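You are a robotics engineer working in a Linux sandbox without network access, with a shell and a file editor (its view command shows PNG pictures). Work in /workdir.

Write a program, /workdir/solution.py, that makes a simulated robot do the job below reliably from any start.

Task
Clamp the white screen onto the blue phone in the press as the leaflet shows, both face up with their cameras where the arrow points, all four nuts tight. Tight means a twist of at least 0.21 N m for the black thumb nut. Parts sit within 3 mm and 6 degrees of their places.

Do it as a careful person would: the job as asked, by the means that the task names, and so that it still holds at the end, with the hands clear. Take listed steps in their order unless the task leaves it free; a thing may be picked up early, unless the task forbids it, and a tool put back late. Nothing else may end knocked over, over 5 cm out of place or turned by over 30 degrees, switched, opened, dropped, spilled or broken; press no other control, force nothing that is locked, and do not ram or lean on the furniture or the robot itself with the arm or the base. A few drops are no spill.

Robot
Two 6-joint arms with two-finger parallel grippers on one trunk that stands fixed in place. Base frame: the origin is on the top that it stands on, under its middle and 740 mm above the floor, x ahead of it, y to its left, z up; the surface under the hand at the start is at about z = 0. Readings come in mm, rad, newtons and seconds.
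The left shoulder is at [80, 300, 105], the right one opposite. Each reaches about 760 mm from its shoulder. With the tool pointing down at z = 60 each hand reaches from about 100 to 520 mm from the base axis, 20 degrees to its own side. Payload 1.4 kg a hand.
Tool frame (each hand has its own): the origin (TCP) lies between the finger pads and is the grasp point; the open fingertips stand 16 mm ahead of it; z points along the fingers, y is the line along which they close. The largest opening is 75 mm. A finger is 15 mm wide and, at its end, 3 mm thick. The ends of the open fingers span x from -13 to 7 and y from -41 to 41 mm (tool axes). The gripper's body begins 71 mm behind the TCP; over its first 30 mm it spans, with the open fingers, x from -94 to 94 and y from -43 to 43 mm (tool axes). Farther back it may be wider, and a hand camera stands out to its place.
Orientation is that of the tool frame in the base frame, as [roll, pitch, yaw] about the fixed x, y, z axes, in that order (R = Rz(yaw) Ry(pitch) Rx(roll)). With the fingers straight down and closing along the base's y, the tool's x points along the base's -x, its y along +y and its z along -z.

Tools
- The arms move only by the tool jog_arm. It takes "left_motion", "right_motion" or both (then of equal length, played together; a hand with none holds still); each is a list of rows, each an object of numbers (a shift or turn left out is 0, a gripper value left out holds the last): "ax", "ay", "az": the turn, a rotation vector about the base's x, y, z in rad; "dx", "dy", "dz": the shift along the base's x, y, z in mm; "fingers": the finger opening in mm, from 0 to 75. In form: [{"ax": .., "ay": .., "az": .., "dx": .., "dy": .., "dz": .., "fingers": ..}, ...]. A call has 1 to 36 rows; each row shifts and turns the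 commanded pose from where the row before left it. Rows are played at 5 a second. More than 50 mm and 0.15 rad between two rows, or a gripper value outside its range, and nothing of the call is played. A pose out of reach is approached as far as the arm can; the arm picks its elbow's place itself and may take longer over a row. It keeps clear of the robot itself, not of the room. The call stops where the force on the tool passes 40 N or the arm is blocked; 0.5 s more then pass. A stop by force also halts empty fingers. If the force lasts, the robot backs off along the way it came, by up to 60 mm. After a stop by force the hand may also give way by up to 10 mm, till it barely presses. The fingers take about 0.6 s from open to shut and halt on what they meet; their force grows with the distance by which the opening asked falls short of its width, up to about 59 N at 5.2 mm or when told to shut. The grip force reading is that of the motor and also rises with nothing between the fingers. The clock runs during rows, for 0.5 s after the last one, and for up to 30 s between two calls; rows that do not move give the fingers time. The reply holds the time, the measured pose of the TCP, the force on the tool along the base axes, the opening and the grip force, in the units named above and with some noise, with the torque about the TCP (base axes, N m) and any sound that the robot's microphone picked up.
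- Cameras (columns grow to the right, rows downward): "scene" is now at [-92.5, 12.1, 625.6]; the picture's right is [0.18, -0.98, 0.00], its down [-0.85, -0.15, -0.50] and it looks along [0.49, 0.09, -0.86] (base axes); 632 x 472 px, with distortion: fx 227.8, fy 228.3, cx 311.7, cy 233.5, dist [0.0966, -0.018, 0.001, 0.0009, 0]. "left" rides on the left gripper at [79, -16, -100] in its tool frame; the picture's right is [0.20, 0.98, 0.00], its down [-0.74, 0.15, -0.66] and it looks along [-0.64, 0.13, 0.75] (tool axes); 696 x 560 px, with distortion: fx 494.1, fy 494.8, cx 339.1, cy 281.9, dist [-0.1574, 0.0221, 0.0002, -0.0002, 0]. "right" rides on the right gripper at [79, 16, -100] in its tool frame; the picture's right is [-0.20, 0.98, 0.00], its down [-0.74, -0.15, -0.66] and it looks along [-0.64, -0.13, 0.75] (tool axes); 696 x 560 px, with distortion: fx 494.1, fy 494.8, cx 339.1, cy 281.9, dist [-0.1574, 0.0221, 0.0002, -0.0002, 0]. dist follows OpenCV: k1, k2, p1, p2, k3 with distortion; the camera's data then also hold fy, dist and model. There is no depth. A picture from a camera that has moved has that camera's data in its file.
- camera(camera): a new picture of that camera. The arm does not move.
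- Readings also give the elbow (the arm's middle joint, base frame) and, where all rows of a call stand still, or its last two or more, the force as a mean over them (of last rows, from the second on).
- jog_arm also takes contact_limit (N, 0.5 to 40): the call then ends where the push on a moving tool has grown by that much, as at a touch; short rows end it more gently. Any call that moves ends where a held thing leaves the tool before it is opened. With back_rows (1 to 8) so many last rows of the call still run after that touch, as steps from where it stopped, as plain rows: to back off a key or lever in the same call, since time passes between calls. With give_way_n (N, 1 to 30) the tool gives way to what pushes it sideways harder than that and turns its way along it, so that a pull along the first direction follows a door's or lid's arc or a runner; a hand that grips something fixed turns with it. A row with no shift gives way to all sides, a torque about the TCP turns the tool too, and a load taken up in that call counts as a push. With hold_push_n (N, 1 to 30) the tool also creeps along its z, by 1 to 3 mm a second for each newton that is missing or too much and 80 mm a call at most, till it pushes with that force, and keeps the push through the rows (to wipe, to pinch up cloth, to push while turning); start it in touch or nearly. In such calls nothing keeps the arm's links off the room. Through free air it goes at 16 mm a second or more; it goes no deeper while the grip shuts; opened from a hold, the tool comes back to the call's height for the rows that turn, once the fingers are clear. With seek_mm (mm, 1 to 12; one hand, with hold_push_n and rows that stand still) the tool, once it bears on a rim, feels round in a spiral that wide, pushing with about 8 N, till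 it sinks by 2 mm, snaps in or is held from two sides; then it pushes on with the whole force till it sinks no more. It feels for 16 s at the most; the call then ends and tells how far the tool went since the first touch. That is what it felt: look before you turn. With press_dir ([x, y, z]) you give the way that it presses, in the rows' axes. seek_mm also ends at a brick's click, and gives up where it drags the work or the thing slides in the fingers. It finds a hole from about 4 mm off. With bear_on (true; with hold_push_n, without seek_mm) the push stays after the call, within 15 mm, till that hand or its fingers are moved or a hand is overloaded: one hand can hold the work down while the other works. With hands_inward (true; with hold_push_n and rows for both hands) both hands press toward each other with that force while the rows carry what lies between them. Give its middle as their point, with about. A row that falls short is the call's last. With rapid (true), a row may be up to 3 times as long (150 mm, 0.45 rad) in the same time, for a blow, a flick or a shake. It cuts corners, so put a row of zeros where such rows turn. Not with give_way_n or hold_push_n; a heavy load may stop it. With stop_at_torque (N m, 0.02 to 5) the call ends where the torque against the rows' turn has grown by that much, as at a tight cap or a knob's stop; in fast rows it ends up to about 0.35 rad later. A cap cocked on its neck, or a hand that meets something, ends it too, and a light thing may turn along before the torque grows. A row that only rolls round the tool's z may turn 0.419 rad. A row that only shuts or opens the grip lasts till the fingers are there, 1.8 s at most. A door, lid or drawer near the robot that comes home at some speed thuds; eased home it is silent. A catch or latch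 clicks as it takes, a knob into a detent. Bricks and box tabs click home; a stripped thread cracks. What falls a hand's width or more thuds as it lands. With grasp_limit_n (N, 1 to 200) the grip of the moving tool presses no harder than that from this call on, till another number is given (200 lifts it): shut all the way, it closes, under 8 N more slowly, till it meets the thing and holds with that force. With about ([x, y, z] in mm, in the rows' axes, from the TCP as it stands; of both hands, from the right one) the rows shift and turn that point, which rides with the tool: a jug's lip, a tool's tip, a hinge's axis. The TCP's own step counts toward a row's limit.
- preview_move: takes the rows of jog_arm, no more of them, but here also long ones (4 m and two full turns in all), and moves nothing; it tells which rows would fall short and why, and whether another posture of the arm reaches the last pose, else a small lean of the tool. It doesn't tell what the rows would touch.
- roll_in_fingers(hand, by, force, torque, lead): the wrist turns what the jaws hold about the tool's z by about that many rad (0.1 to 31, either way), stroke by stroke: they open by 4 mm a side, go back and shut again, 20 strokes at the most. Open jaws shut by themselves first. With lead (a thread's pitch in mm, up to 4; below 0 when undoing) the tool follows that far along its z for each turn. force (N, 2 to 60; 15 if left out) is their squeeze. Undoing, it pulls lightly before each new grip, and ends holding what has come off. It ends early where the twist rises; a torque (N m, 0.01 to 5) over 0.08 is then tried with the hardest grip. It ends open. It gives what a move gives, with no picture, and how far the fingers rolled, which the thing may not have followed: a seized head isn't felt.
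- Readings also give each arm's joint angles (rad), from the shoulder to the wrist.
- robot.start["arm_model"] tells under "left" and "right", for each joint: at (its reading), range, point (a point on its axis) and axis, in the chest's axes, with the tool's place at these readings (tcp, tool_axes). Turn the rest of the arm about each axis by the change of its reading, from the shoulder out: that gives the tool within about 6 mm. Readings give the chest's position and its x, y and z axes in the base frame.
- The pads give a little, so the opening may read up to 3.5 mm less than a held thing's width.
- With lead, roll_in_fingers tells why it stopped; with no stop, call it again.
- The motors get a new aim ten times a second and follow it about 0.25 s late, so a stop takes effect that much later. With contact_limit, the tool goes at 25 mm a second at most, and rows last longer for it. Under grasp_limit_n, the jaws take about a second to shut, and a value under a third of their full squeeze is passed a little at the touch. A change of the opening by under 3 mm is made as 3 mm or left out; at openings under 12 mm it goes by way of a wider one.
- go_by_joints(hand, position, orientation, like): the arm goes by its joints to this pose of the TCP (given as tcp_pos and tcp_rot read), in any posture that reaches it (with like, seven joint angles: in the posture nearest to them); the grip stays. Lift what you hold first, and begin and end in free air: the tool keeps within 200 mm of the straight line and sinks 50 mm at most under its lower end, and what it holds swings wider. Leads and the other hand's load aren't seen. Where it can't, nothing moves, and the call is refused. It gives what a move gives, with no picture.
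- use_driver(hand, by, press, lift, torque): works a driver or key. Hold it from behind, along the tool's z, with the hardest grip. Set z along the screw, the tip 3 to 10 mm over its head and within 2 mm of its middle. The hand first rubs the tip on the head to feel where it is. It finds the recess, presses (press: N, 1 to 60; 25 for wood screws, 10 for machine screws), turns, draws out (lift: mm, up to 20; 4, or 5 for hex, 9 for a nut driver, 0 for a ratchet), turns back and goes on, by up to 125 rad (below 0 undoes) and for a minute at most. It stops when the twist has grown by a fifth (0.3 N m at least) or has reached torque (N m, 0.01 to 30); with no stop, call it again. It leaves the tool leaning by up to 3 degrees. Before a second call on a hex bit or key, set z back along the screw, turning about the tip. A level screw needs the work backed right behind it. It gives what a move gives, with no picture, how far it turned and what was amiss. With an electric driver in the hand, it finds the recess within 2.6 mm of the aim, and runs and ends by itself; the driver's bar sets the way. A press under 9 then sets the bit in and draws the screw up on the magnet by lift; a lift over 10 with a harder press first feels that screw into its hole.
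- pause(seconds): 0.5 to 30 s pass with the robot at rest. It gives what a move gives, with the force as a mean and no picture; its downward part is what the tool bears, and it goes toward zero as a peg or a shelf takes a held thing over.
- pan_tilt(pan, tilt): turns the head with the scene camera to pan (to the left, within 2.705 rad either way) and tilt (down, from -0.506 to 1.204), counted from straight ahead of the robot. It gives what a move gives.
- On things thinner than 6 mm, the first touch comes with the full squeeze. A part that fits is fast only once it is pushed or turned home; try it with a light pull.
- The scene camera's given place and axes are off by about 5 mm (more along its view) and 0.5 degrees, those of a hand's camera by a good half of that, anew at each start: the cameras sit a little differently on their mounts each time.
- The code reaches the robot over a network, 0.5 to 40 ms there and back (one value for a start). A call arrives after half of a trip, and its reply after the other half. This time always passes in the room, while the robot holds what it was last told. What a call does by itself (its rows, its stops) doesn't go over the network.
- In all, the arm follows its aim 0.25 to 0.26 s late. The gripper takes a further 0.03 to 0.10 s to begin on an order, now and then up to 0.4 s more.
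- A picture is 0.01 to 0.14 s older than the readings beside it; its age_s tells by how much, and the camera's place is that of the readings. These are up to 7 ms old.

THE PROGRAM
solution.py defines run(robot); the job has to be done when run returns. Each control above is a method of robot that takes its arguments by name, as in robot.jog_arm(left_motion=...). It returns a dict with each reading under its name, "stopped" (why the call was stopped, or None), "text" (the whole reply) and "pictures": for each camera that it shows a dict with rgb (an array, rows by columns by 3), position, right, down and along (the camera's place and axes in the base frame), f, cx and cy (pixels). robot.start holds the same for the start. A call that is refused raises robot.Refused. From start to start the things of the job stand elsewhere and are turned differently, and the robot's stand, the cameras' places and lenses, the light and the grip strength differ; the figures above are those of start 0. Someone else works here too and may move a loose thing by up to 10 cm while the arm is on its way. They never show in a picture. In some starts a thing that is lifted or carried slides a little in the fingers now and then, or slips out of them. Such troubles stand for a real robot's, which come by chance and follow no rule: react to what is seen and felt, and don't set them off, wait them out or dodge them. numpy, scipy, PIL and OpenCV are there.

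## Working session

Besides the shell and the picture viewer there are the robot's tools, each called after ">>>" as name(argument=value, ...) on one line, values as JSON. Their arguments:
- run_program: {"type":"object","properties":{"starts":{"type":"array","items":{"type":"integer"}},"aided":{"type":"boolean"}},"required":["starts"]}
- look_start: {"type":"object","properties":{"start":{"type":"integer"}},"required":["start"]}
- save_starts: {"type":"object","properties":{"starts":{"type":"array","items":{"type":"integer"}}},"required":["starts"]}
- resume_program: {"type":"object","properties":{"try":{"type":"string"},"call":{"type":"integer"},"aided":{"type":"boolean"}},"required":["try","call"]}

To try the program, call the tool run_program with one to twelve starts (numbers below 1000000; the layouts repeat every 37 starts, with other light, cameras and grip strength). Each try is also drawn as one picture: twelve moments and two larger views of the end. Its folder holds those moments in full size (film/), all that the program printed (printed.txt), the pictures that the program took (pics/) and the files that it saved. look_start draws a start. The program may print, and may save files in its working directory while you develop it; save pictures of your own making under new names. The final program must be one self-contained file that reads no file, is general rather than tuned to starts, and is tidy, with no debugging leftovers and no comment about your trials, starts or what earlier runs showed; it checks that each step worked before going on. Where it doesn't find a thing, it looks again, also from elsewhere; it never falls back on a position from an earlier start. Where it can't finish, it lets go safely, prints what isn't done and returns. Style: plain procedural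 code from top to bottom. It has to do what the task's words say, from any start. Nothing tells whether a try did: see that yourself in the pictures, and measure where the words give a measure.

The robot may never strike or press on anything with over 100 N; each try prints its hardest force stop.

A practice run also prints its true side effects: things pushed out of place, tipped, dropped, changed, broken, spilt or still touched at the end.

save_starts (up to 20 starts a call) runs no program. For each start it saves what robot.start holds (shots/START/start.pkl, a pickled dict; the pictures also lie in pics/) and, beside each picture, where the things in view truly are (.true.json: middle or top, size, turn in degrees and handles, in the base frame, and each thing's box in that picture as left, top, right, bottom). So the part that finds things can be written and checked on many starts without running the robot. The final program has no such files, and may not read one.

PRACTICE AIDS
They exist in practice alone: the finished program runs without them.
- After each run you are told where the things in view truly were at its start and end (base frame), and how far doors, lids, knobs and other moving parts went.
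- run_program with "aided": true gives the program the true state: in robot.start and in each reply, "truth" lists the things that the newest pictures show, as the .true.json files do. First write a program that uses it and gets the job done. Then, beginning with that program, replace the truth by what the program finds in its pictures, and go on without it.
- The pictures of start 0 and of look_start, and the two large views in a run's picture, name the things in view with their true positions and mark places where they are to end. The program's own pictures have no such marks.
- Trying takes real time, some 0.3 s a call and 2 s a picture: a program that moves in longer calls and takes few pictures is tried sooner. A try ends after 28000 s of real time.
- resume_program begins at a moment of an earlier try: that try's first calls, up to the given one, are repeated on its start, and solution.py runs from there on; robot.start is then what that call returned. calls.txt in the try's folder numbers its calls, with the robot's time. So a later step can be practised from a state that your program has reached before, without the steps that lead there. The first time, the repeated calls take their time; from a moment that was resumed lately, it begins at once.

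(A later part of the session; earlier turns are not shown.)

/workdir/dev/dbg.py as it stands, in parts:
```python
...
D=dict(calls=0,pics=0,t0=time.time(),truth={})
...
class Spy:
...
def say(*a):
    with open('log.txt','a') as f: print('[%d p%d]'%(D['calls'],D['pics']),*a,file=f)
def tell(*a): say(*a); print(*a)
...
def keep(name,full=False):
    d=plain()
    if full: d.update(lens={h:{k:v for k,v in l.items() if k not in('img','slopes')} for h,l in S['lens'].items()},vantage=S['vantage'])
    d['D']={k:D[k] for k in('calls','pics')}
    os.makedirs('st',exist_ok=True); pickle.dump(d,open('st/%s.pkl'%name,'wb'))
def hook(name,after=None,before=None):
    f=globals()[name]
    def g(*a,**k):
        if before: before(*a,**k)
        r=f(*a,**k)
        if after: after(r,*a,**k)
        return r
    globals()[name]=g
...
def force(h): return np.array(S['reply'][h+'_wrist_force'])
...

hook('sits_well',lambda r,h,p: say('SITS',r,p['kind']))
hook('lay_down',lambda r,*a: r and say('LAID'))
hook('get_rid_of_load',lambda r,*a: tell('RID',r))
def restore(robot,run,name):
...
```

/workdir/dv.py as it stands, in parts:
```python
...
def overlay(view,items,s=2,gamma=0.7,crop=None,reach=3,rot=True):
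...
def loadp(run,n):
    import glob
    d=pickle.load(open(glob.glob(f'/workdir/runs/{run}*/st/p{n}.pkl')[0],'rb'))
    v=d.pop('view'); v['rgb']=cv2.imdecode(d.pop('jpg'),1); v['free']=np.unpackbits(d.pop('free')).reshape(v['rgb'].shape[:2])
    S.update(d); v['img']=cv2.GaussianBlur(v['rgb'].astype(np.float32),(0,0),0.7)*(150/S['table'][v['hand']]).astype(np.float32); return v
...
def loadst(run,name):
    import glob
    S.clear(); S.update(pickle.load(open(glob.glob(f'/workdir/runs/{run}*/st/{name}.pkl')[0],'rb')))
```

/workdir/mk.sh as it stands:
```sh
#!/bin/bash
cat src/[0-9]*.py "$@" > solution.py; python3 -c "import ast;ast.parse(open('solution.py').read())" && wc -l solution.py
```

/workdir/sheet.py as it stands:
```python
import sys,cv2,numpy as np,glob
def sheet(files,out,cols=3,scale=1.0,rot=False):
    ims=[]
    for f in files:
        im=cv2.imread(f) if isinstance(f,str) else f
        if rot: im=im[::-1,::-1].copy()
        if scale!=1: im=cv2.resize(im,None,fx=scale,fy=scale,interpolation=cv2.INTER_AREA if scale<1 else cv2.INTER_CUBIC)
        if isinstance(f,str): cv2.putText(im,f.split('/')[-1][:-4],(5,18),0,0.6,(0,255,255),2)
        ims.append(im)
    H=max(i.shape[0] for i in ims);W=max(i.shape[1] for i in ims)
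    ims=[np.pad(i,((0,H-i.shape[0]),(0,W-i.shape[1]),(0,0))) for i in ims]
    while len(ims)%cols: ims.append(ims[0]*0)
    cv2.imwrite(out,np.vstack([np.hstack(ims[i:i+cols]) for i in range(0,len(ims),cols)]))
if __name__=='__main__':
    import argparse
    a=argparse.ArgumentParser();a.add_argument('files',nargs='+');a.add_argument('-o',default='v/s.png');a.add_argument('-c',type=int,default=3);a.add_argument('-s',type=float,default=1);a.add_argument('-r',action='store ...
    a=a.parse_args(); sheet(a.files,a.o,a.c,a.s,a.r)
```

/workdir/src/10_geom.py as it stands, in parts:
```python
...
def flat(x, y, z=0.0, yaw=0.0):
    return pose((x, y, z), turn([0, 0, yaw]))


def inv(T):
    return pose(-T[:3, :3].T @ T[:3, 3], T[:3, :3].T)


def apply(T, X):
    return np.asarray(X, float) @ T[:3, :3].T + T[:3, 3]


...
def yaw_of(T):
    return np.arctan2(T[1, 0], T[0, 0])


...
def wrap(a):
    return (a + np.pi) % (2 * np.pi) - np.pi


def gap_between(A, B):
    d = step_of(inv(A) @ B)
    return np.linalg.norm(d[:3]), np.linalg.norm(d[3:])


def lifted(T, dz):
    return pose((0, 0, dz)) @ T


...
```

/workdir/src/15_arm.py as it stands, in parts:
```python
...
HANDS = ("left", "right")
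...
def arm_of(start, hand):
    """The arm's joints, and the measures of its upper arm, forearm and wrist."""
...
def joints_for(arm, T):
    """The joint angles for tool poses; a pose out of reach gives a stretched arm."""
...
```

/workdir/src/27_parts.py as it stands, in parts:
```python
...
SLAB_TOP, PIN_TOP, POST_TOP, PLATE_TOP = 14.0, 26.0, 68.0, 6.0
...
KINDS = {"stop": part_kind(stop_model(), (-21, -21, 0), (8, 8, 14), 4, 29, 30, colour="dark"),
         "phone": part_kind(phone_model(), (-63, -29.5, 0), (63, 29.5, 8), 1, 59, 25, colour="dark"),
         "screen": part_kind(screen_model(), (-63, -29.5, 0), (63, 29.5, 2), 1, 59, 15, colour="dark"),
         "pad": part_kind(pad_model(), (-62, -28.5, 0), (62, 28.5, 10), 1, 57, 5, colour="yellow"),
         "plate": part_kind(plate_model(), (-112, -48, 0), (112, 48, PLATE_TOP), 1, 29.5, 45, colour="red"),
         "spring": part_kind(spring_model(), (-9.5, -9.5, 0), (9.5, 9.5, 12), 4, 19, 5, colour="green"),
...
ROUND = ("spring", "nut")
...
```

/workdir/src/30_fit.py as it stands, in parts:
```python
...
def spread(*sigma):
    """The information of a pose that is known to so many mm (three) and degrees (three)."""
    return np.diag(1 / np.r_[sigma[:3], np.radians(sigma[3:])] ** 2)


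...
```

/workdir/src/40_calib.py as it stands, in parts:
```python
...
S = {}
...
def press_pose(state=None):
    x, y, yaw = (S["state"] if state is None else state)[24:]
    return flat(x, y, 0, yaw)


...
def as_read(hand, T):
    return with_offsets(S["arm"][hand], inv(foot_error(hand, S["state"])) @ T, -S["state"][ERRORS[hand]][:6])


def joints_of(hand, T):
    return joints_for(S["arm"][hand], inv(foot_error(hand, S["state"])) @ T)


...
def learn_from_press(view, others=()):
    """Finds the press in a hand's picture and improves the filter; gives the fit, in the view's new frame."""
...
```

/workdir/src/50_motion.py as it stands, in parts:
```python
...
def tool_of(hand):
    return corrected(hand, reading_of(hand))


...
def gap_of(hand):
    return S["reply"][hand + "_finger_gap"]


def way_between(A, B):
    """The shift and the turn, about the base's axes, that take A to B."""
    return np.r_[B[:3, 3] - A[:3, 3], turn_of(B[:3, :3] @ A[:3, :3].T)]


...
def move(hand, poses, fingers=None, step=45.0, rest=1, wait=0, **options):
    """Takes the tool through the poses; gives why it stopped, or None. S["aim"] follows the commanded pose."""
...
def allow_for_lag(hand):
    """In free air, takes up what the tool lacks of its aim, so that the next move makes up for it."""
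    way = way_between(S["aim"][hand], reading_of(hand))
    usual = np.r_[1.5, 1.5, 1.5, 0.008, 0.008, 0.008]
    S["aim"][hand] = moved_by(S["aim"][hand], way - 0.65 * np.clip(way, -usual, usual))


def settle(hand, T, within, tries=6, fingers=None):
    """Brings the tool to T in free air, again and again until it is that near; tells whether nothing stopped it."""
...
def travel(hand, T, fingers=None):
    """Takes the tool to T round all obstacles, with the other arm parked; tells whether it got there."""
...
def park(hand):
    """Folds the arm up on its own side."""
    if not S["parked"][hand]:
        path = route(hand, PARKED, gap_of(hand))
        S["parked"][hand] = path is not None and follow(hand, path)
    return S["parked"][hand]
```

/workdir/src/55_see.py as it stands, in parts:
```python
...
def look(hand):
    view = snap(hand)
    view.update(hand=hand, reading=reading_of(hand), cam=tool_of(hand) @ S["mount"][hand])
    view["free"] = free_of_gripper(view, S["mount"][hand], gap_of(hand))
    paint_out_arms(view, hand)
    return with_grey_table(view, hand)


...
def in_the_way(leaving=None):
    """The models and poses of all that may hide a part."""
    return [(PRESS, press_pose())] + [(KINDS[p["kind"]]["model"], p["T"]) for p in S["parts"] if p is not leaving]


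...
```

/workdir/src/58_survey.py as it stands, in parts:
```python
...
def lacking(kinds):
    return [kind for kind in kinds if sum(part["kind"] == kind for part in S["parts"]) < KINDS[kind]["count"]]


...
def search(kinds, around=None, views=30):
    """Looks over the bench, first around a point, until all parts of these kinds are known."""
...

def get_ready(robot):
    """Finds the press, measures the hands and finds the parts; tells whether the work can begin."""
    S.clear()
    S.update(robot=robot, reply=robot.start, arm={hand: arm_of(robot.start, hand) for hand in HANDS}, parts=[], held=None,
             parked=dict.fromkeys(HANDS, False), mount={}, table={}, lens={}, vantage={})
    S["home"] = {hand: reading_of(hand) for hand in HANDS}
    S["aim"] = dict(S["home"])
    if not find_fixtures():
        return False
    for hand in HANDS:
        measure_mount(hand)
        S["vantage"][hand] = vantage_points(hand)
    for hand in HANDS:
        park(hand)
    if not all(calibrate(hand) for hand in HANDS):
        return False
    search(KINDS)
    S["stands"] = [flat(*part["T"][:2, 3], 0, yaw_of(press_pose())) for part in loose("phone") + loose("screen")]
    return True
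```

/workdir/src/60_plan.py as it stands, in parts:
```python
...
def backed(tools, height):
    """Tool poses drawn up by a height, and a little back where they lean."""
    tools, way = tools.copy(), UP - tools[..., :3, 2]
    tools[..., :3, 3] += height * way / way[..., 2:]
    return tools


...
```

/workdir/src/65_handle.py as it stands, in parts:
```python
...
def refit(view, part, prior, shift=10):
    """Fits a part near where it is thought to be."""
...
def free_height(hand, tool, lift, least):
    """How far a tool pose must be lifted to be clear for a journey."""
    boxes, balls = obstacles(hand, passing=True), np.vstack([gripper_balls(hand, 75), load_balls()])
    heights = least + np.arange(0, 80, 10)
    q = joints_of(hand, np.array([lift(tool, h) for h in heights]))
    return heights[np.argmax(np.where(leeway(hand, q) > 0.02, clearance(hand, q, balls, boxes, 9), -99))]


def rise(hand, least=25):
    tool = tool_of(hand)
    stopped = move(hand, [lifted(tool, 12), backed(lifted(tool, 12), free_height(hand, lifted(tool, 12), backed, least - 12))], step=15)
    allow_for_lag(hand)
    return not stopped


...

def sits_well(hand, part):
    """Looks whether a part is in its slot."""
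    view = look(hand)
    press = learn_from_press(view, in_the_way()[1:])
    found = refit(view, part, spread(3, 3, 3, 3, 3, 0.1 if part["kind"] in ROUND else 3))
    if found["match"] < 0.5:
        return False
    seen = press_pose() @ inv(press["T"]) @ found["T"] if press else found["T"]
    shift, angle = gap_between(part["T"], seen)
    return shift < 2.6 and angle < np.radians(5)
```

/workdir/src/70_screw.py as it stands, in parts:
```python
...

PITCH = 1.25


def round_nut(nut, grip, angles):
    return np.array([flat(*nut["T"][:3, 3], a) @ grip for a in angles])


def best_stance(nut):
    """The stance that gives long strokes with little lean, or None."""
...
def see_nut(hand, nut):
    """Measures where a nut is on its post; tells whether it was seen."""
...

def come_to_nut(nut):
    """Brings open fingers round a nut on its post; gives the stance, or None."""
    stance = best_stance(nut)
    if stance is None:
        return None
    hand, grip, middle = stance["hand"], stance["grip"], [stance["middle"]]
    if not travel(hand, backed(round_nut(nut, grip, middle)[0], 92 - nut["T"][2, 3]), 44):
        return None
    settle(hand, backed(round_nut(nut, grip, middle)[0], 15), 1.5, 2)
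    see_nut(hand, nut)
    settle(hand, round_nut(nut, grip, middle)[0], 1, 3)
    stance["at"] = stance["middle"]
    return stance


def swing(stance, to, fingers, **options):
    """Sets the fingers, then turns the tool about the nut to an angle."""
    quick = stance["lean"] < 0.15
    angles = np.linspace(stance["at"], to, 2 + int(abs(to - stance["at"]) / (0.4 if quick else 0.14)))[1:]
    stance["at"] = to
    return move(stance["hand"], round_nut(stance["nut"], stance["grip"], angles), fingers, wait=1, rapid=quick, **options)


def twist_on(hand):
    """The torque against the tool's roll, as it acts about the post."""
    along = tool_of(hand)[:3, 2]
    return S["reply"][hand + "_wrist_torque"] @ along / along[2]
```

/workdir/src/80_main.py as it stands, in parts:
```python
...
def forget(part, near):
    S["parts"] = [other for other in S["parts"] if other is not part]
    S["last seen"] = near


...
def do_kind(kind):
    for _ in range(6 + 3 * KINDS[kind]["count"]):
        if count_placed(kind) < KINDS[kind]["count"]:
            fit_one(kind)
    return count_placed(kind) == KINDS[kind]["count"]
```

```bash
cd /workdir && grep -c . runs/016_start6/log.txt; grep "SOUND\|STOP\|False\|RID" runs/016_start6/log.txt | cut -c1-200; grep "stroke\|AT " runs/016_start6/log.txt | tail -50 | cut -c1-130
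```

```text
609
[206 p68] TAKE False gap 46.0 grip 0.0
[208 p69] TAKE False gap 46.0 grip 0.0
[568 p141]   STOP jog_arm stopped in row 12 (right hand): the held thing left the tool; the commanded pose is now the measured one []
[663 p155]   STOP jog_arm stopped in row 9 (left hand): the held thing left the tool; the commanded pose is now the measured one []
[676 p157]   STOP jog_arm None ["right hand out of reach, approached as far as the arm can: row 1 (row 1: the arm can't take that pose from this posture; short by 0.0 mm and 0.052 rad)"]
[700 p161]   STOP jog_arm None ["right hand out of reach, approached as far as the arm can: row 1 (row 1: the arm can't take that pose from this posture; short by 0.0 mm and 0.07 rad)"]
[701 p161]   STOP jog_arm None ['right hand out of reach, approached as far as the arm can: row 2 (row 2: joint 6 at its end (1 is at the shoulder); short by 1.0 mm and 0.07 rad)']
[515 p133] stroke [ 0.1 -1.6 -0.4 -0.4 -0.   1.7] [3.1 2.1 0.3] [0.05, -0.04, 0.28] 29.1 18.8
[523 p135] AT 2 left (-97.8 -34.6 52.8 y89.9 t0.0)
[525 p135] stroke [ 0.3  0.3 -0.5  0.3  0.1  1.5] [ 2.9 -0.7  0.5] [-0.16, -0.14, 0.09] 28.6 16.2
[527 p135] stroke [-0.2  0.1 -0.3  0.1  0.1  1.5] [ 1.4 -2.2  1.6] [-0.15, -0.09, 0.2] 29.1 19.0
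[536 p137] AT 1 right (97.6 -34.7 52.8 y89.9 t0.0)
[538 p137] stroke [-0.2 -0.1 -0.7 -0.2  0.2  0.2] [ 4.1  5.  -0.1] [-0.19, 0.13, 0.07] 28.6 16.9
[540 p137] stroke [ 0.2 -0.5 -0.8 -0.5  0.4  0.5] [ 3.2  3.5 -0.1] [-0.01, 0.02, 0.0] 28.9 15.5
[542 p137] stroke [-0.5  0.1 -0.  -0.1  0.3  0.5] [2.7 3.2 0.5] [-0.09, 0.08, 0.04] 29.2 16.0
[544 p137] stroke [-1.1  0.8 -0.2 -0.6  0.3  0.8] [1.9 1.8 0.6] [0.12, -0.12, 0.03] 29.1 16.3
[553 p139] AT 3 left (-98.1 35.2 52.8 y89.9 t0.0)
[555 p139] stroke [ 0.5  0.2 -0.9  0.2  0.7  0.5] [-5.3  3.5 -6.3] [-0.01, -0.17, 0.06] 29.2 16.9
[557 p139] stroke [-0.7 -0.9 -0.2 -0.   0.4  1. ] [ 4.4 -2.6  1. ] [0.06, 0.11, 0.22] 28.6 16.6
[566 p141] AT 0 right (98.1 35.6 50.4 y89.9 t0.0)
[568 p141] stroke [-11.3  17.7   4.6   5.1   3.3   0.9] [-5.8 -3.  -2.3] [0.01, 0.0, -0.07] 9.1 0.2
[570 p141] stroke [ 0.4 -2.3 -0.7 -0.5 -0.2  1.7] [ 0.6 -0.1  0.3] [0.03, -0.01, 0.24] 29.1 17.9
[578 p143] AT 2 left (-98.6 -34.8 52.3 y89.9 t0.0)
[580 p143] stroke [-0.8 -1.  -0.7 -0.3  0.3  0.8] [-1.1  0.8  0.3] [-0.12, -0.13, 0.05] 28.6 17.5
[582 p143] stroke [-0.6 -1.1 -0.8 -0.2  0.3  1.6] [ 2.2 -3.   0.9] [-0.06, -0.04, 0.24] 29.1 18.5
[591 p145] AT 1 right (97.3 -34.9 49.4 y89.9 t0.0)
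[593 p145] stroke [-0.3 -0.8 -1.3 -0.2  0.1  1.2] [1.8 1.5 0.5] [0.1, -0.16, 0.13] 29.0 18.5
[595 p145] stroke [-0.8  0.4 -1.3  0.1 -0.1  1.5] [3.9 3.  2. ] [-0.12, 0.05, 0.21] 29.2 18.8
[604 p147] AT 3 left (-98.3 35.4 51.4 y89.9 t0.0)
[606 p147] stroke [ 0.5 -0.1 -1.2  0.2  0.   0.9] [ 3.7 -0.5  0. ] [0.01, 0.14, 0.11] 28.6 16.3
[608 p147] stroke [-0.8 -0.7 -0.5 -0.3  0.6  1.3] [ 3.4 -3.   1.1] [0.01, 0.06, 0.12] 28.9 16.7
[610 p147] stroke [ 0.1 -0.2 -0.2 -0.1  0.4  1.7] [ 1.6 -1.7  2. ] [-0.14, -0.08, 0.12] 29.1 17.5
[612 p147] stroke [-0.6 -0.3 -0.2 -0.   0.5  1.8] [ 2.2 -2.   2.8] [0.01, -0.05, 0.22] 29.1 17.5
[620 p149] AT 0 right (98.2 35.6 50.3 y89.9 t0.0)
[622 p149] stroke [ 0.  -1.1  0.4 -0.5 -0.2  2.2] [4.2 2.1 1.2] [0.08, 0.01, 0.28] 28.9 30.7
[624 p149] stroke [-0.6  0.   0.5 -0.4 -0.2  2.5] [4.  2.7 2.6] [-0.01, 0.05, 0.29] 29.0 29.6
[632 p151] AT 2 left (-98.6 -34.8 51.6 y89.9 t0.0)
[634 p151] stroke [ 0.2 -0.3 -1.2 -0.3  0.1  2. ] [-0.3  1.4 -0.8] [-0.01, -0.02, 0.28] 29.0 29.4
[636 p151] stroke [-2.1 -2.3 -0.8 -1.1  0.8  2.6] [ 1.3 -2.8  3. ] [-0.06, 0.09, 0.39] 28.5 28.4
[645 p153] AT 1 right (97.9 -34.1 49.8 y89.9 t0.0)
[647 p153] stroke [-0.1 -1.4 -0.8 -0.6 -0.3  2.5] [2. 1. 2.] [-0.03, -0.02, 0.4] 28.9 29.1
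[649 p153] stroke [-0.9  0.3 -0.4  0.3 -0.   2.5] [3.8 4.1 2.1] [-0.1, 0.12, 0.4] 28.9 29.8
[659 p155] AT 3 left (-98.5 35.4 51.2 y89.9 t0.0)
[661 p155] stroke [-1.  -1.  -0.7 -0.6  0.3  1.2] [ 2.9 -3.5  0.8] [-0.02, 0.08, 0.23] 28.3 32.8
[663 p155] stroke [  7.8 -21.6  -2.2  -6.1   2.   68.3] [ 0.1 -0.5 -0.6] [-0.08, -0.04, 0.0] 0.0 43.0
[671 p157] AT 0 right (97.0 34.8 50.6 y89.9 t0.0)
[673 p157] stroke [ 0.5 -2.5 -0.8 -0.7 -0.3  2.8] [3.5 2.5 1.9] [-0.01, -0.07, 0.49] 28.9 43.8
[675 p157] stroke [-0.1 -1.8 -0.5 -0.6 -0.3  2.9] [4.3 1.5 2.3] [0.1, -0.2, 0.51] 28.9 44.4
[685 p159] AT 2 left (-98.6 -34.8 51.6 y89.9 t0.0)
[687 p159] stroke [-0.8 -1.3 -0.3 -0.8  0.2  2.8] [ 3.3 -4.4  1. ] [0.15, 0.29, 0.5] 28.9 45.4
[689 p159] stroke [-1.3 -1.2 -0.5 -1.1  0.4  3.3] [-1.5 -0.5  0.6] [-0.03, 0.05, 0.54] 28.7 45.9
[697 p161] AT 1 right (97.7 -34.1 49.4 y89.9 t0.0)
[699 p161] stroke [ 0.1 -1.5 -0.7 -0.3 -0.5  3.6] [3.  1.7 2.5] [0.0, -0.17, 0.51] 28.6 45.0
[701 p161] stroke [  0.2  -1.7  -0.8  -0.5  -0.1 -15.1] [2.  2.7 2. ] [-0.01, -0.13, 0.22] 28.3 42.4
[711 p163] AT 3 left (-97.7 35.2 50.8 y89.9 t0.0)
[713 p163] stroke [-1.3 -0.8 -1.1 -1.   0.4  3.8] [ 5.  -3.7 -0.2] [0.19, 0.31, 0.74] 28.6 56.4
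[715 p163] stroke [-1.5 -1.1 -0.3 -0.7  0.4  2.8] [ 2.3 -2.3  1. ] [0.06, -0.06, 0.51] 28.1 56.0
```

View /workdir/runs/016_start6/film.png

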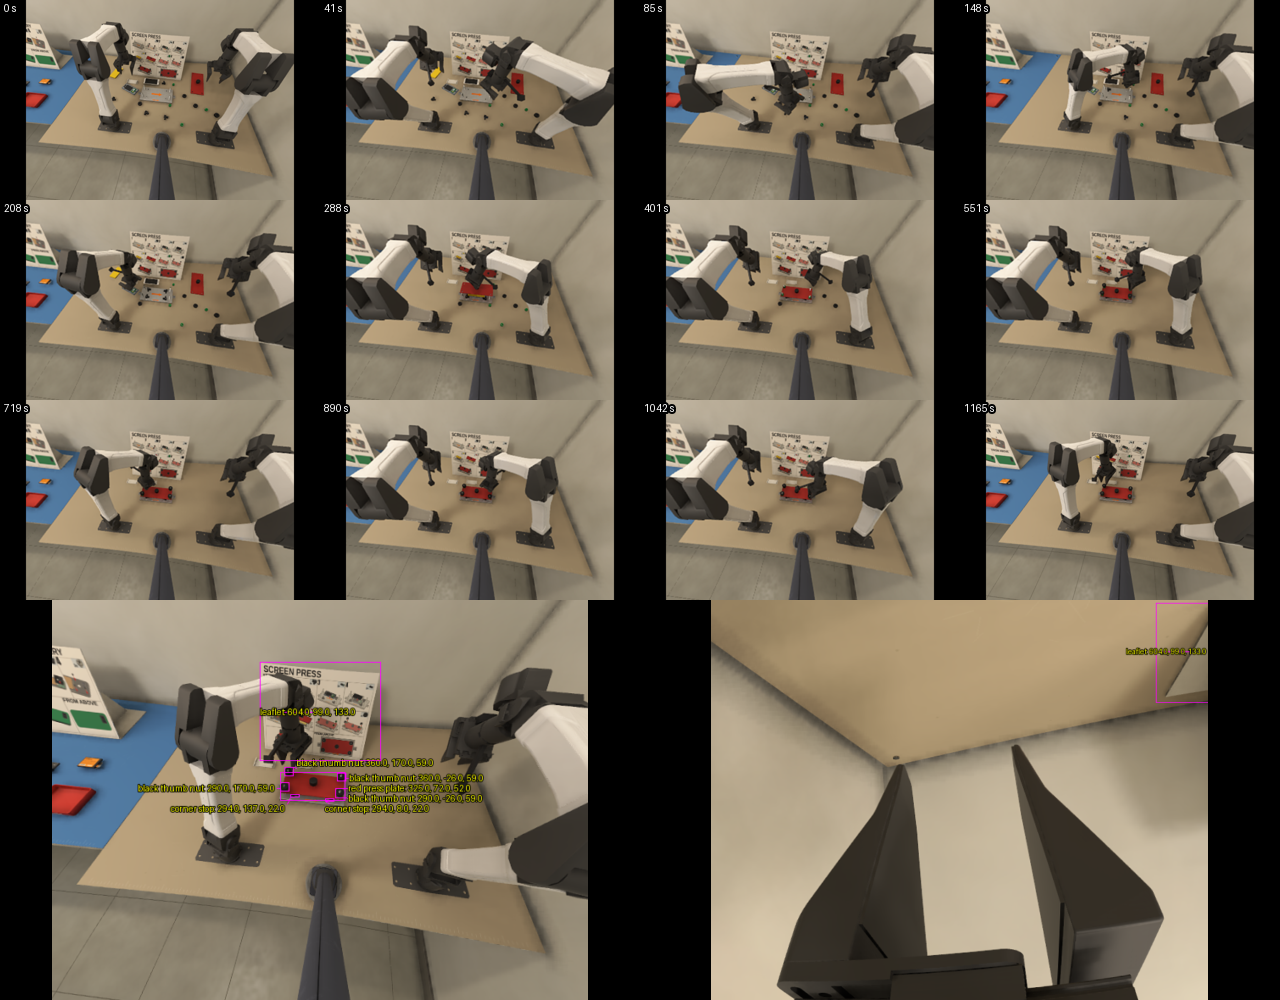

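```bash
cd /workdir && grep -B1 "SITS" runs/016_start6/log.txt | grep refit | cut -c1-100; grep -n "TAKE True" runs/016_start6/log.txt | cut -c1-60 | sed -n '5,10p'; cat > t34.py <<'E'
from dv import *
import re
loadst('016_start6','nut')
for nut in [p for p in S['parts'] if p['kind']=='nut']:
    nut['T']=flat(*nut['T'][:3,3]); st=best_stance(nut); h=st['hand']
    T=round_nut(nut,st['grip'],[st['begin'],st['middle'],st['end']])
    print(nut['slot'],h,st['lean'],st['begin']-st['end'],joints_of(h,T)[:,5],joints_for(S['arm'][h],np.array([as_read(h,t) for t in T]))[:,5])
L=open('runs/016_start6/log.txt').read()
ims=[]
for k in ('phone','screen','pad','plate'):
    n=int(re.search(r'p(\d+)\] SITS \w+ '+k,L).group(1)); v=loadp('016_start6',n)
    ims.append(overlay(v,[],1.1))
sheet(ims,'v/s.png',2)
E
python3 t34.py
```

```text
[78 p31]  refit stop 0.95 210 d [ 0.3  0.2 -0.4  0.1 -0.9  0. ]
[102 p37]  refit stop 0.95 251 d [ 0.6  0.1 -0.5  0.   0.1 -0.3]
[124 p43]  refit stop 0.95 249 d [-0.4  0.3 -0.4 -0.2  0.1  0.5]
[143 p49]  refit stop 1.00 263 d [ 0.8  0.1 -0.1 -0.2  0.2  0.4]
[163 p55]  refit phone 1.00 1753 d [-0.   0.2 -0.   0.1  0.2 -0.1]
[184 p61]  refit screen 1.00 1308 d [ 0.5  0.6 -0.4 -0.  -0.2 -0.2]
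[203 p67]  refit pad 1.00 620 d [ 0.4  0.4 -0.5  0.1  0.7 -0.3]
[238 p76]  refit plate 0.92 1082 d [ 0.2 -0.5 -0.5  0.1 -0.1 -0.1]
[259 p82]  refit spring 0.83 198 d [-0.3  0.8  0.4  0.   0.   0. ]
[281 p88]  refit spring 0.68 119 d [ 0.2  0.2 -0.2  0.4 -0.2 -0. ]
[302 p94]  refit spring 0.65 128 d [-0.3 -0.1 -0.1 -0.3 -0.6  0. ]
[326 p100]  refit spring 0.85 208 d [-0.6 -0.5  0.2 -0.3 -0.3  0. ]
[347 p106]  refit nut 0.85 326 d [-0.8 -0.3 -0.1  0.8  3.2 -0. ]
[368 p112]  refit nut 0.78 303 d [-0.3 -0.2 -1.1 -1.7  1.9  0. ]
[389 p118]  refit nut 0.89 342 d [-0.5  0.1  0.4 -0.   3.1  0. ]
[411 p124]  refit nut 0.81 312 d [-0.3  0.6 -0.  -0.1  1.7  0. ]
124:[152 p52] TAKE True gap 58.6 grip 21.2
146:[173 p58] TAKE True gap 58.4 grip 15.7
167:[193 p64] TAKE True gap 52.5 grip 3.5
196:[217 p72] TAKE True gap 29.0 grip 44.5
223:[248 p79] TAKE True gap 16.2 grip 5.9
243:[270 p85] TAKE True gap 15.5 grip 9.3
3 left 0 3.7960911230876664 [ 1.72 -0.05 -1.83] [ 1.71 -0.05 -1.83]
2 left 0 3.9269908169872405 [ 1.79 -0.01 -1.83] [ 1.79 -0.02 -1.83]
0 right 0.1 3.6651914291880923 [-1.81 -0.03  1.74] [-1.88 -0.1   1.67]
1 right 0 3.7960911230876677 [-1.75  0.03  1.82] [-1.82 -0.04  1.75]
```

View /workdir/v/s.png

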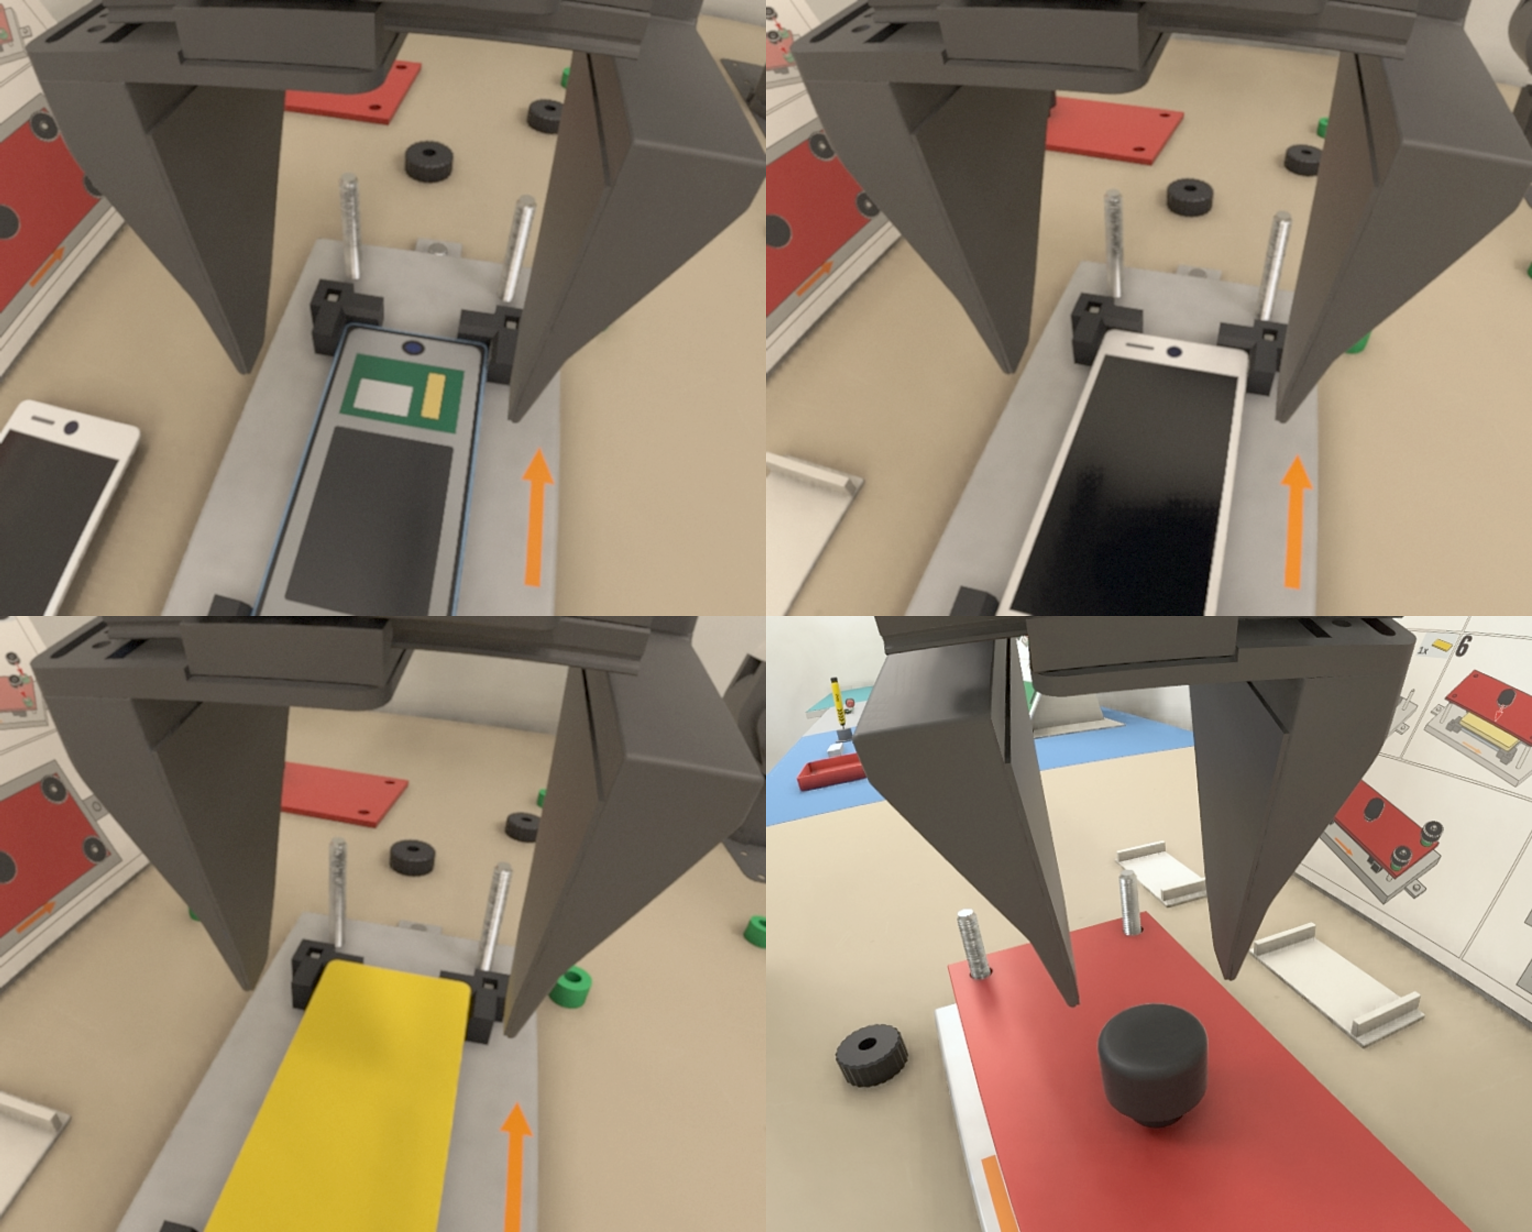

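```bash
cd /workdir && python3 - <<'E'
s=open('src/70_screw.py').read(); a=s.index('def come_to_nut')
s=s[:a]+'''def come_to_nut(nut):
    """Brings open fingers round a nut on its post; gives the stance, or None."""
    stance = best_stance(nut)
    if stance is None:
        return None
    hand, grip, middle = stance["hand"], stance["grip"], [stance["middle"]]
    if not travel(hand, backed(round_nut(nut, grip, middle)[0], 92 - nut["T"][2, 3]), 44):
        return None
    settle(hand, backed(round_nut(nut, grip, middle)[0], 15), 1.5, 2)
    see_nut(hand, nut)
    return stance if settle(hand, round_nut(nut, grip, middle)[0], 1, 3) else None


def angle_of(stance):
    return stance["middle"] + wrap(yaw_of(tool_of(stance["hand"]) @ inv(stance["grip"])) - stance["middle"])


def swing(stance, to, fingers, **options):
    """Sets the fingers, then turns the tool about the nut to an angle."""
    at = angle_of(stance)
    quick = stance["lean"] < 0.15 and abs(to - at) > 1
    angles = np.linspace(at, to, 2 + int(abs(to - at) / (0.4 if quick else 0.14)))[1:]
    return move(stance["hand"], round_nut(stance["nut"], stance["grip"], angles), fingers, wait=1, rapid=quick, **options)


def swing_open(stance, to):
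    """Takes the twist off, opens the fingers and turns to an angle."""
    hand = stance["hand"]
    if twist_on(hand) > 0.2:
        move(hand, round_nut(stance["nut"], stance["grip"], [angle_of(stance)]))
    if swing(stance, to, 40):
        swing(stance, to, 40)
    allow_for_lag(hand)


def twist_on(hand):
    """The torque against the tool's roll, as it acts about the post."""
    along = tool_of(hand)[:3, 2]
    return S["reply"][hand + "_wrist_torque"] @ along / along[2]


def turn_nut(nut, most, until, step, squeeze):
    """Turns a nut step by step, by so much at most or until the twist is reached; notes the turn and the twist."""
    nut.update(turned=0.0, twist=0.0)
    stance = come_to_nut(nut)
    if stance is None:
        return
    hand = stance["hand"]
    for _ in range(60):
        if angle_of(stance) - stance["end"] < 0.3:
            swing_open(stance, stance["begin"])
        before = angle_of(stance)
        stopped = swing(stance, max(before - min(step, most - nut["turned"] + 0.2), stance["end"]), 0, grasp_limit_n=squeeze)
        if gap_of(hand) < 26:
            break
        turned = before - angle_of(stance)
        nut.update(turned=nut["turned"] + turned, twist=twist_on(hand), T=lifted(nut["T"], -PITCH * turned / (2 * np.pi)))
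        if stopped or nut["twist"] > until or nut["turned"] > most:
            break
    swing_open(stance, stance["middle"])
    see_nut(hand, nut)
    rise(hand, 30)


def tighten_nuts():
    """Runs the nuts down, then goes round them crosswise until none gives any more; tells whether all are tight."""
    nuts = sorted((part for part in S["parts"] if part["kind"] == "nut"), key=lambda nut: (0, 2, 1, 3).index(nut["slot"]))
    for nut in nuts:
        for _ in range(3):
            if nut["T"][2, 3] > SNUG + 1.5:
                turn_nut(nut, (nut["T"][2, 3] - SNUG) / PITCH * 2 * np.pi, 0.17, 4, 20)
    for nut in nuts:
        turn_nut(nut, 16, 0.2, 0.9, 50)
    for _ in range(6):
        for nut in nuts:
            turn_nut(nut, 12, TIGHT, 0.45, 200)
        if all(nut["twist"] > TIGHT and nut["turned"] < 1.5 for nut in nuts):
            break
    return all(nut["twist"] > 0.3 and nut["T"][2, 3] < SNUG + 1 for nut in nuts)
'''
s=s.replace('PITCH = 1.25\n','''PITCH = 1.25
SNUG = 53.5  # the height at which a nut is about to touch its spring
TIGHT = 0.38  # N m as read: well over the 0.21 that is asked, as the reading includes the joints' friction
''')
open('src/70_screw.py','w').write(s)
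def sub(f,a,b):
    s=open(f).read(); assert s.count(a)==1,(f,a,s.count(a)); open(f,'w').write(s.replace(a,b))
s=open('src/65_handle.py').read(); a=s.index('def sits_well')
s=s[:a]+'''def check_place(hand, part):
    """Looks whether a part is in its slot; if it is not, the part counts as loose again."""
    for again in (False, True):
        if again:
            rise(hand, 40)
        view = look(hand)
        press = learn_from_press(view, in_the_way()[1:])
        found = refit(view, part, spread(3, 3, 3, 3, 3, 0.1 if part["kind"] in ROUND else 3), 25 if again else 10)
        if found["match"] > 0.5:
            seen = press_pose() @ inv(press["T"]) @ found["T"] if press else found["T"]
            shift, angle = gap_between(part["T"], seen)
            if shift < 2.6 and angle < np.radians(6 if part["kind"] in ROUND else 4):
                return
    part["placed"] = False
    if found["match"] > 0.6:
        part["T"] = seen
    else:
        forget(part, part["T"][:3, 3])
'''
open('src/65_handle.py','w').write(s)
sub('src/80_main.py','sits_well(hand, part)','check_place(hand, part)')
sub('src/65_handle.py','''    tool = tool_of(hand)
    stopped = move(hand, [lifted(tool, 12), backed(lifted(tool, 12), free_height(hand, lifted(tool, 12), backed, least - 12))], step=15)
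''','''    """Lifts the tool clear; a part that it holds on the press comes straight off the posts first."""
    first = 12 if S["held"] is None else max(12, on_press(S["held"]) * (POST_TOP + 3 - (tool_of(hand) @ inv(S["grip"]))[2, 3]))
    tool = lifted(tool_of(hand), first)
    stopped = move(hand, [tool, backed(tool, free_height(hand, tool, backed, max(least - first, 0)))], step=15)
''')
sub('src/65_handle.py','''def rise(hand''','''def on_press(part):
    return bool((np.abs(apply(inv(press_pose()), part["T"][:3, 3])[:2]) < (120, 60)).all())


def rise(hand''')
s=open('src/80_main.py').read()
s+='''

def do_job():
    """Does the steps in their order; gives what is left undone."""
    if not get_ready():
        return "all of it: the press was not found"
    for k, kind in enumerate(KINDS):
        if not do_kind(kind):
            return "putting in place: " + ", ".join(list(KINDS)[k:]) + "; tightening the nuts"
    return None if tighten_nuts() else "tightening the nuts"


def run(robot):
    S.clear()
    S.update(robot=robot, reply=robot.start)
    undone = do_job()
    for hand in HANDS if S["mount"] else ():
        park(hand)
    print("Not done: " + undone if undone else "Done: the screen is clamped on the phone and all four nuts are tight.")
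'''
open('src/80_main.py','w').write(s)
sub('src/58_survey.py','def get_ready(robot):','def get_ready():')
sub('src/58_survey.py','''    S.clear()
    S.update(robot=robot, reply=robot.start, arm={hand: arm_of(robot.start, hand) for hand in HANDS}, parts=[], held=None,
             parked=dict.fromkeys(HANDS, False), mount={}, table={}, lens={}, vantage={})''','''    S.update(arm={hand: arm_of(S["reply"], hand) for hand in HANDS}, parts=[], held=None, parked=dict.fromkeys(HANDS, False),
             mount={}, table={}, lens={}, vantage={})''')
sub('dev/dbg.py',"hook('sits_well',lambda r,h,p: say('SITS',r,p['kind']))","hook('check_place',lambda r,h,p: say('SITS',p['placed'],p['kind']))")
sub('dev/dbg.py',"hook('get_rid_of_load',lambda r,*a: tell('RID',r))","""hook('get_rid_of_load',lambda r,*a: say('RID',r))
hook('get_ready',lambda r: (keep('ready',True),say('READY',r,lacking(KINDS))))
hook('do_kind',lambda r,k: (keep(k,True),say('KIND',k,r,'%d'%(time.time()-D['t0']))))
hook('swing',lambda r,st,to,f,**k: f or say('  turn %.2f'%angle_of(st),'%.2f'%twist_on(st['hand']),way_between(round_nut(st['nut'],st['grip'],[to])[0],tool_of(st['hand']))*[1,1,1,57.3,57.3,57.3],force(st['hand']),gap_of(st['hand'])))
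hook('best_stance',lambda r,n: say('STANCE',n['slot'],r and '%s %.1f %.1f'%(r['hand'],r['lean'],r['begin']-r['end'])))
hook('turn_nut',lambda r,n,*a: say('NUT',n['slot'],a,'turned %.1f twist %.2f z %.1f'%(n['turned'],n['twist'],n['T'][2,3])))
hook('do_job',lambda r: tell('real %d'%(time.time()-D['t0']),' '.join('%.2f'%p.get('twist',0) for p in S['parts'] if p['kind']=='nut')))
_run=run
def run(robot): _run(Spy(robot))""")
E
./mk.sh dev/dbg.py
```

```text
1961 solution.py
```

>>> run_program(starts=[4,3,0,12])

```text
start 4: the program ran to its end; ended at 271 s after 203 calls; force stops 0; side effects: none; picture: runs/017_start4/film.png
truly, at the start (base frame, mm): corner stop middle [201.0, -25.0, 7.0], turned -136.0 degrees; corner stop middle [85.0, 50.0, 7.0], turned 115.0 degrees; corner stop middle [296.0, -232.0, 7.0], turned -65.0 degrees; corner stop middle [150.0, 207.0, 7.0], turned -67.0 degrees; blue phone body middle [273.0, 129.0, 15.0], turned -7.0 degrees; white screen middle [407.0, 34.0, 12.0], turned -47.0 degrees; yellow foam pad middle [13.0, 162.0, 5.0], turned 126.0 degrees; red press plate middle [587.0, -275.0, 17.0], turned 20.0 degrees; rubber spring middle [366.0, -360.0, 6.0], turned -36.0 degrees; rubber spring middle [527.0, -70.0, 6.0], turned 8.0 degrees; rubber spring middle [415.0, -503.0, 6.0], turned 21.0 degrees; rubber spring middle [469.0, -491.0, 6.0], turned 80.0 degrees; black thumb nut middle [115.0, -74.0, 7.0], turned -20.0 degrees; black thumb nut middle [490.0, -167.0, 7.0], turned 18.0 degrees; black thumb nut middle [346.0, -289.0, 7.0], turned 113.0 degrees; black thumb nut middle [295.0, -372.0, 7.0], turned 45.0 degrees
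truly, at the end (base frame, mm): corner stop middle [331.0, -41.0, 22.0], turned 45.0 degrees; corner stop middle [379.0, -175.0, 22.0], turned -135.0 degrees; corner stop middle [423.0, -132.0, 22.0], turned -45.0 degrees; corner stop middle [288.0, -84.0, 22.0], turned 134.0 degrees; blue phone body middle [355.0, -108.0, 19.0], turned -45.0 degrees; white screen middle [355.0, -109.0, 24.0], turned -45.0 degrees; yellow foam pad middle [13.0, 162.0, 5.0], turned 126.0 degrees; red press plate middle [587.0, -275.0, 17.0], turned 20.0 degrees; rubber spring middle [366.0, -360.0, 6.0], turned -36.0 degrees; rubber spring middle [527.0, -70.0, 6.0], turned 8.0 degrees; rubber spring middle [415.0, -503.0, 6.0], turned 21.0 degrees; rubber spring middle [469.0, -491.0, 6.0], turned 80.0 degrees; black thumb nut middle [115.0, -74.0, 7.0], turned -20.0 degrees; black thumb nut middle [490.0, -167.0, 7.0], turned 18.0 degrees; black thumb nut middle [346.0, -289.0, 7.0], turned 113.0 degrees; black thumb nut middle [295.0, -372.0, 7.0], turned 45.0 degrees
real 153 0.00 0.00 0.00 0.00
Not done: putting in place: pad, plate, spring, nut; tightening the nuts

start 3: the program ran to its end; ended at 238 s after 154 calls; force stops 0; side effects: none; picture: runs/017_start3/film.png
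truly, at the start (base frame, mm): corner stop middle [221.0, -29.0, 7.0], turned 168.0 degrees; corner stop middle [151.0, -49.0, 7.0], turned 97.0 degrees; corner stop middle [467.0, -136.0, 7.0], turned -85.0 degrees; corner stop middle [174.0, 115.0, 7.0], turned -121.0 degrees; blue phone body middle [457.0, 204.0, 14.0], turned -99.0 degrees; white screen middle [428.0, 53.0, 11.0], turned -91.0 degrees; yellow foam pad middle [309.0, 389.0, 5.0], turned 44.0 degrees; red press plate middle [485.0, -373.0, 17.0], turned -95.0 degrees; rubber spring middle [280.0, -193.0, 6.0], turned 106.0 degrees; rubber spring middle [218.0, -184.0, 6.0], turned -19.0 degrees; rubber spring middle [262.0, -377.0, 6.0], turned 161.0 degrees; rubber spring middle [224.0, -254.0, 6.0], turned 50.0 degrees; black thumb nut middle [102.0, -107.0, 7.0], turned -101.0 degrees; black thumb nut middle [376.0, -206.0, 7.0], turned -84.0 degrees; black thumb nut middle [212.0, -358.0, 7.0], turned 58.0 degrees; black thumb nut middle [167.0, -137.0, 7.0], turned 17.0 degrees
truly, at the end (base frame, mm): corner stop middle [295.0, 37.0, 22.0], turned 90.0 degrees; corner stop middle [355.0, 37.0, 22.0], turned 0.0 degrees; corner stop middle [355.0, -92.0, 22.0], turned -90.0 degrees; corner stop middle [294.0, -91.0, 22.0], turned -180.0 degrees; blue phone body middle [457.0, 204.0, 14.0], turned -99.0 degrees; white screen middle [428.0, 53.0, 11.0], turned -91.0 degrees; yellow foam pad middle [309.0, 389.0, 5.0], turned 44.0 degrees; red press plate middle [485.0, -373.0, 17.0], turned -95.0 degrees; rubber spring middle [280.0, -193.0, 6.0], turned 106.0 degrees; rubber spring middle [218.0, -184.0, 6.0], turned -19.0 degrees; rubber spring middle [262.0, -377.0, 6.0], turned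 161.0 degrees; rubber spring middle [224.0, -254.0, 6.0], turned 50.0 degrees; black thumb nut middle [102.0, -107.0, 7.0], turned -101.0 degrees; black thumb nut middle [376.0, -206.0, 7.0], turned -84.0 degrees; black thumb nut middle [212.0, -358.0, 7.0], turned 58.0 degrees; black thumb nut middle [167.0, -137.0, 7.0], turned 17.0 degrees
real 131 0.00 0.00 0.00 0.00
Not done: putting in place: phone, screen, pad, plate, spring, nut; tightening the nuts

start 0: the program ran to its end; ended at 229 s after 131 calls; force stops 0; side effects: none; picture: runs/017_start0/film.png
truly, at the start (base frame, mm): corner stop middle [557.0, 252.0, 7.0], turned 171.0 degrees; corner stop middle [176.0, 160.0, 7.0], turned 20.0 degrees; corner stop middle [358.0, 262.0, 7.0], turned -137.0 degrees; corner stop middle [170.0, -25.0, 7.0], turned -74.0 degrees; blue phone body middle [436.0, 255.0, 15.0], turned -89.0 degrees; white screen middle [440.0, 94.0, 12.0], turned -95.0 degrees; yellow foam pad middle [320.0, 432.0, 5.0], turned -42.0 degrees; red press plate middle [476.0, -317.0, 17.0], turned -5.0 degrees; rubber spring middle [173.0, 68.0, 6.0], turned 103.0 degrees; rubber spring middle [227.0, -330.0, 6.0], turned -16.0 degrees; rubber spring middle [318.0, -381.0, 6.0], turned 92.0 degrees; rubber spring middle [189.0, -194.0, 6.0], turned 2.0 degrees; black thumb nut middle [258.0, -209.0, 7.0], turned -111.0 degrees; black thumb nut middle [249.0, -8.0, 7.0], turned 90.0 degrees; black thumb nut middle [235.0, -109.0, 7.0], turned -70.0 degrees; black thumb nut middle [249.0, -274.0, 7.0], turned 168.0 degrees
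truly, at the end (base frame, mm): corner stop middle [557.0, 252.0, 7.0], turned 171.0 degrees; corner stop middle [294.0, 87.0, 22.0], turned 90.0 degrees; corner stop middle [295.0, -41.0, 22.0], turned -180.0 degrees; corner stop middle [356.0, 87.0, 22.0], turned 0.0 degrees; blue phone body middle [436.0, 255.0, 15.0], turned -89.0 degrees; white screen middle [440.0, 94.0, 12.0], turned -95.0 degrees; yellow foam pad middle [320.0, 432.0, 5.0], turned -42.0 degrees; red press plate middle [476.0, -317.0, 17.0], turned -5.0 degrees; rubber spring middle [173.0, 68.0, 6.0], turned 103.0 degrees; rubber spring middle [227.0, -330.0, 6.0], turned -16.0 degrees; rubber spring middle [318.0, -381.0, 6.0], turned 92.0 degrees; rubber spring middle [189.0, -194.0, 6.0], turned 2.0 degrees; black thumb nut middle [258.0, -209.0, 7.0], turned -111.0 degrees; black thumb nut middle [249.0, -8.0, 7.0], turned 90.0 degrees; black thumb nut middle [235.0, -109.0, 7.0], turned -70.0 degrees; black thumb nut middle [249.0, -274.0, 7.0], turned 168.0 degrees
real 127 0.00 0.00 0.00 0.00
Not done: putting in place: stop, phone, screen, pad, plate, spring, nut; tightening the nuts

start 12: the program ran to its end; ended at 286 s after 187 calls; force stops 0; side effects: none; picture: runs/017_start12/film.png
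truly, at the start (base frame, mm): corner stop middle [225.0, 86.0, 7.0], turned 166.0 degrees; corner stop middle [149.0, -108.0, 7.0], turned -16.0 degrees; corner stop middle [86.0, 132.0, 7.0], turned -1.0 degrees; corner stop middle [175.0, -25.0, 7.0], turned 52.0 degrees; blue phone body middle [413.0, 136.0, 14.0], turned -109.0 degrees; white screen middle [428.0, -14.0, 11.0], turned -90.0 degrees; yellow foam pad middle [353.0, 306.0, 5.0], turned -1.0 degrees; red press plate middle [437.0, -311.0, 17.0], turned -94.0 degrees; rubber spring middle [251.0, -123.0, 6.0], turned -98.0 degrees; rubber spring middle [305.0, -255.0, 6.0], turned -114.0 degrees; rubber spring middle [468.0, -105.0, 6.0], turned -30.0 degrees; black thumb nut middle [283.0, -361.0, 7.0], turned 116.0 degrees; black thumb nut middle [411.0, -529.0, 7.0], turned -33.0 degrees; black thumb nut middle [214.0, -209.0, 7.0], turned 13.0 degrees; leaflet middle [619.0, -77.0, 133.0], turned -90.0 degrees
truly, at the end (base frame, mm): corner stop middle [294.0, -142.0, 22.0], turned 180.0 degrees; corner stop middle [355.0, -142.0, 22.0], turned -87.0 degrees; corner stop middle [294.0, -14.0, 22.0], turned 90.0 degrees; corner stop middle [355.0, -13.0, 22.0], turned -1.0 degrees; blue phone body middle [324.0, -78.0, 19.0], turned -90.0 degrees; white screen middle [345.0, -71.0, 27.0], turned -119.0 degrees; yellow foam pad middle [353.0, 306.0, 5.0], turned -1.0 degrees; red press plate middle [437.0, -311.0, 17.0], turned -94.0 degrees; rubber spring middle [251.0, -123.0, 6.0], turned -98.0 degrees; rubber spring middle [305.0, -255.0, 6.0], turned -114.0 degrees; rubber spring middle [468.0, -105.0, 6.0], turned -30.0 degrees; rubber spring middle [263.0, -444.0, 6.0], turned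 58.0 degrees; black thumb nut middle [283.0, -361.0, 7.0], turned 116.0 degrees; black thumb nut middle [411.0, -529.0, 7.0], turned -33.0 degrees; black thumb nut middle [214.0, -209.0, 7.0], turned 13.0 degrees; black thumb nut middle [310.0, -554.0, 7.0], turned 41.0 degrees
real 159 0.00 0.00 0.00 0.00
Not done: putting in place: screen, pad, plate, spring, nut; tightening the nuts
```

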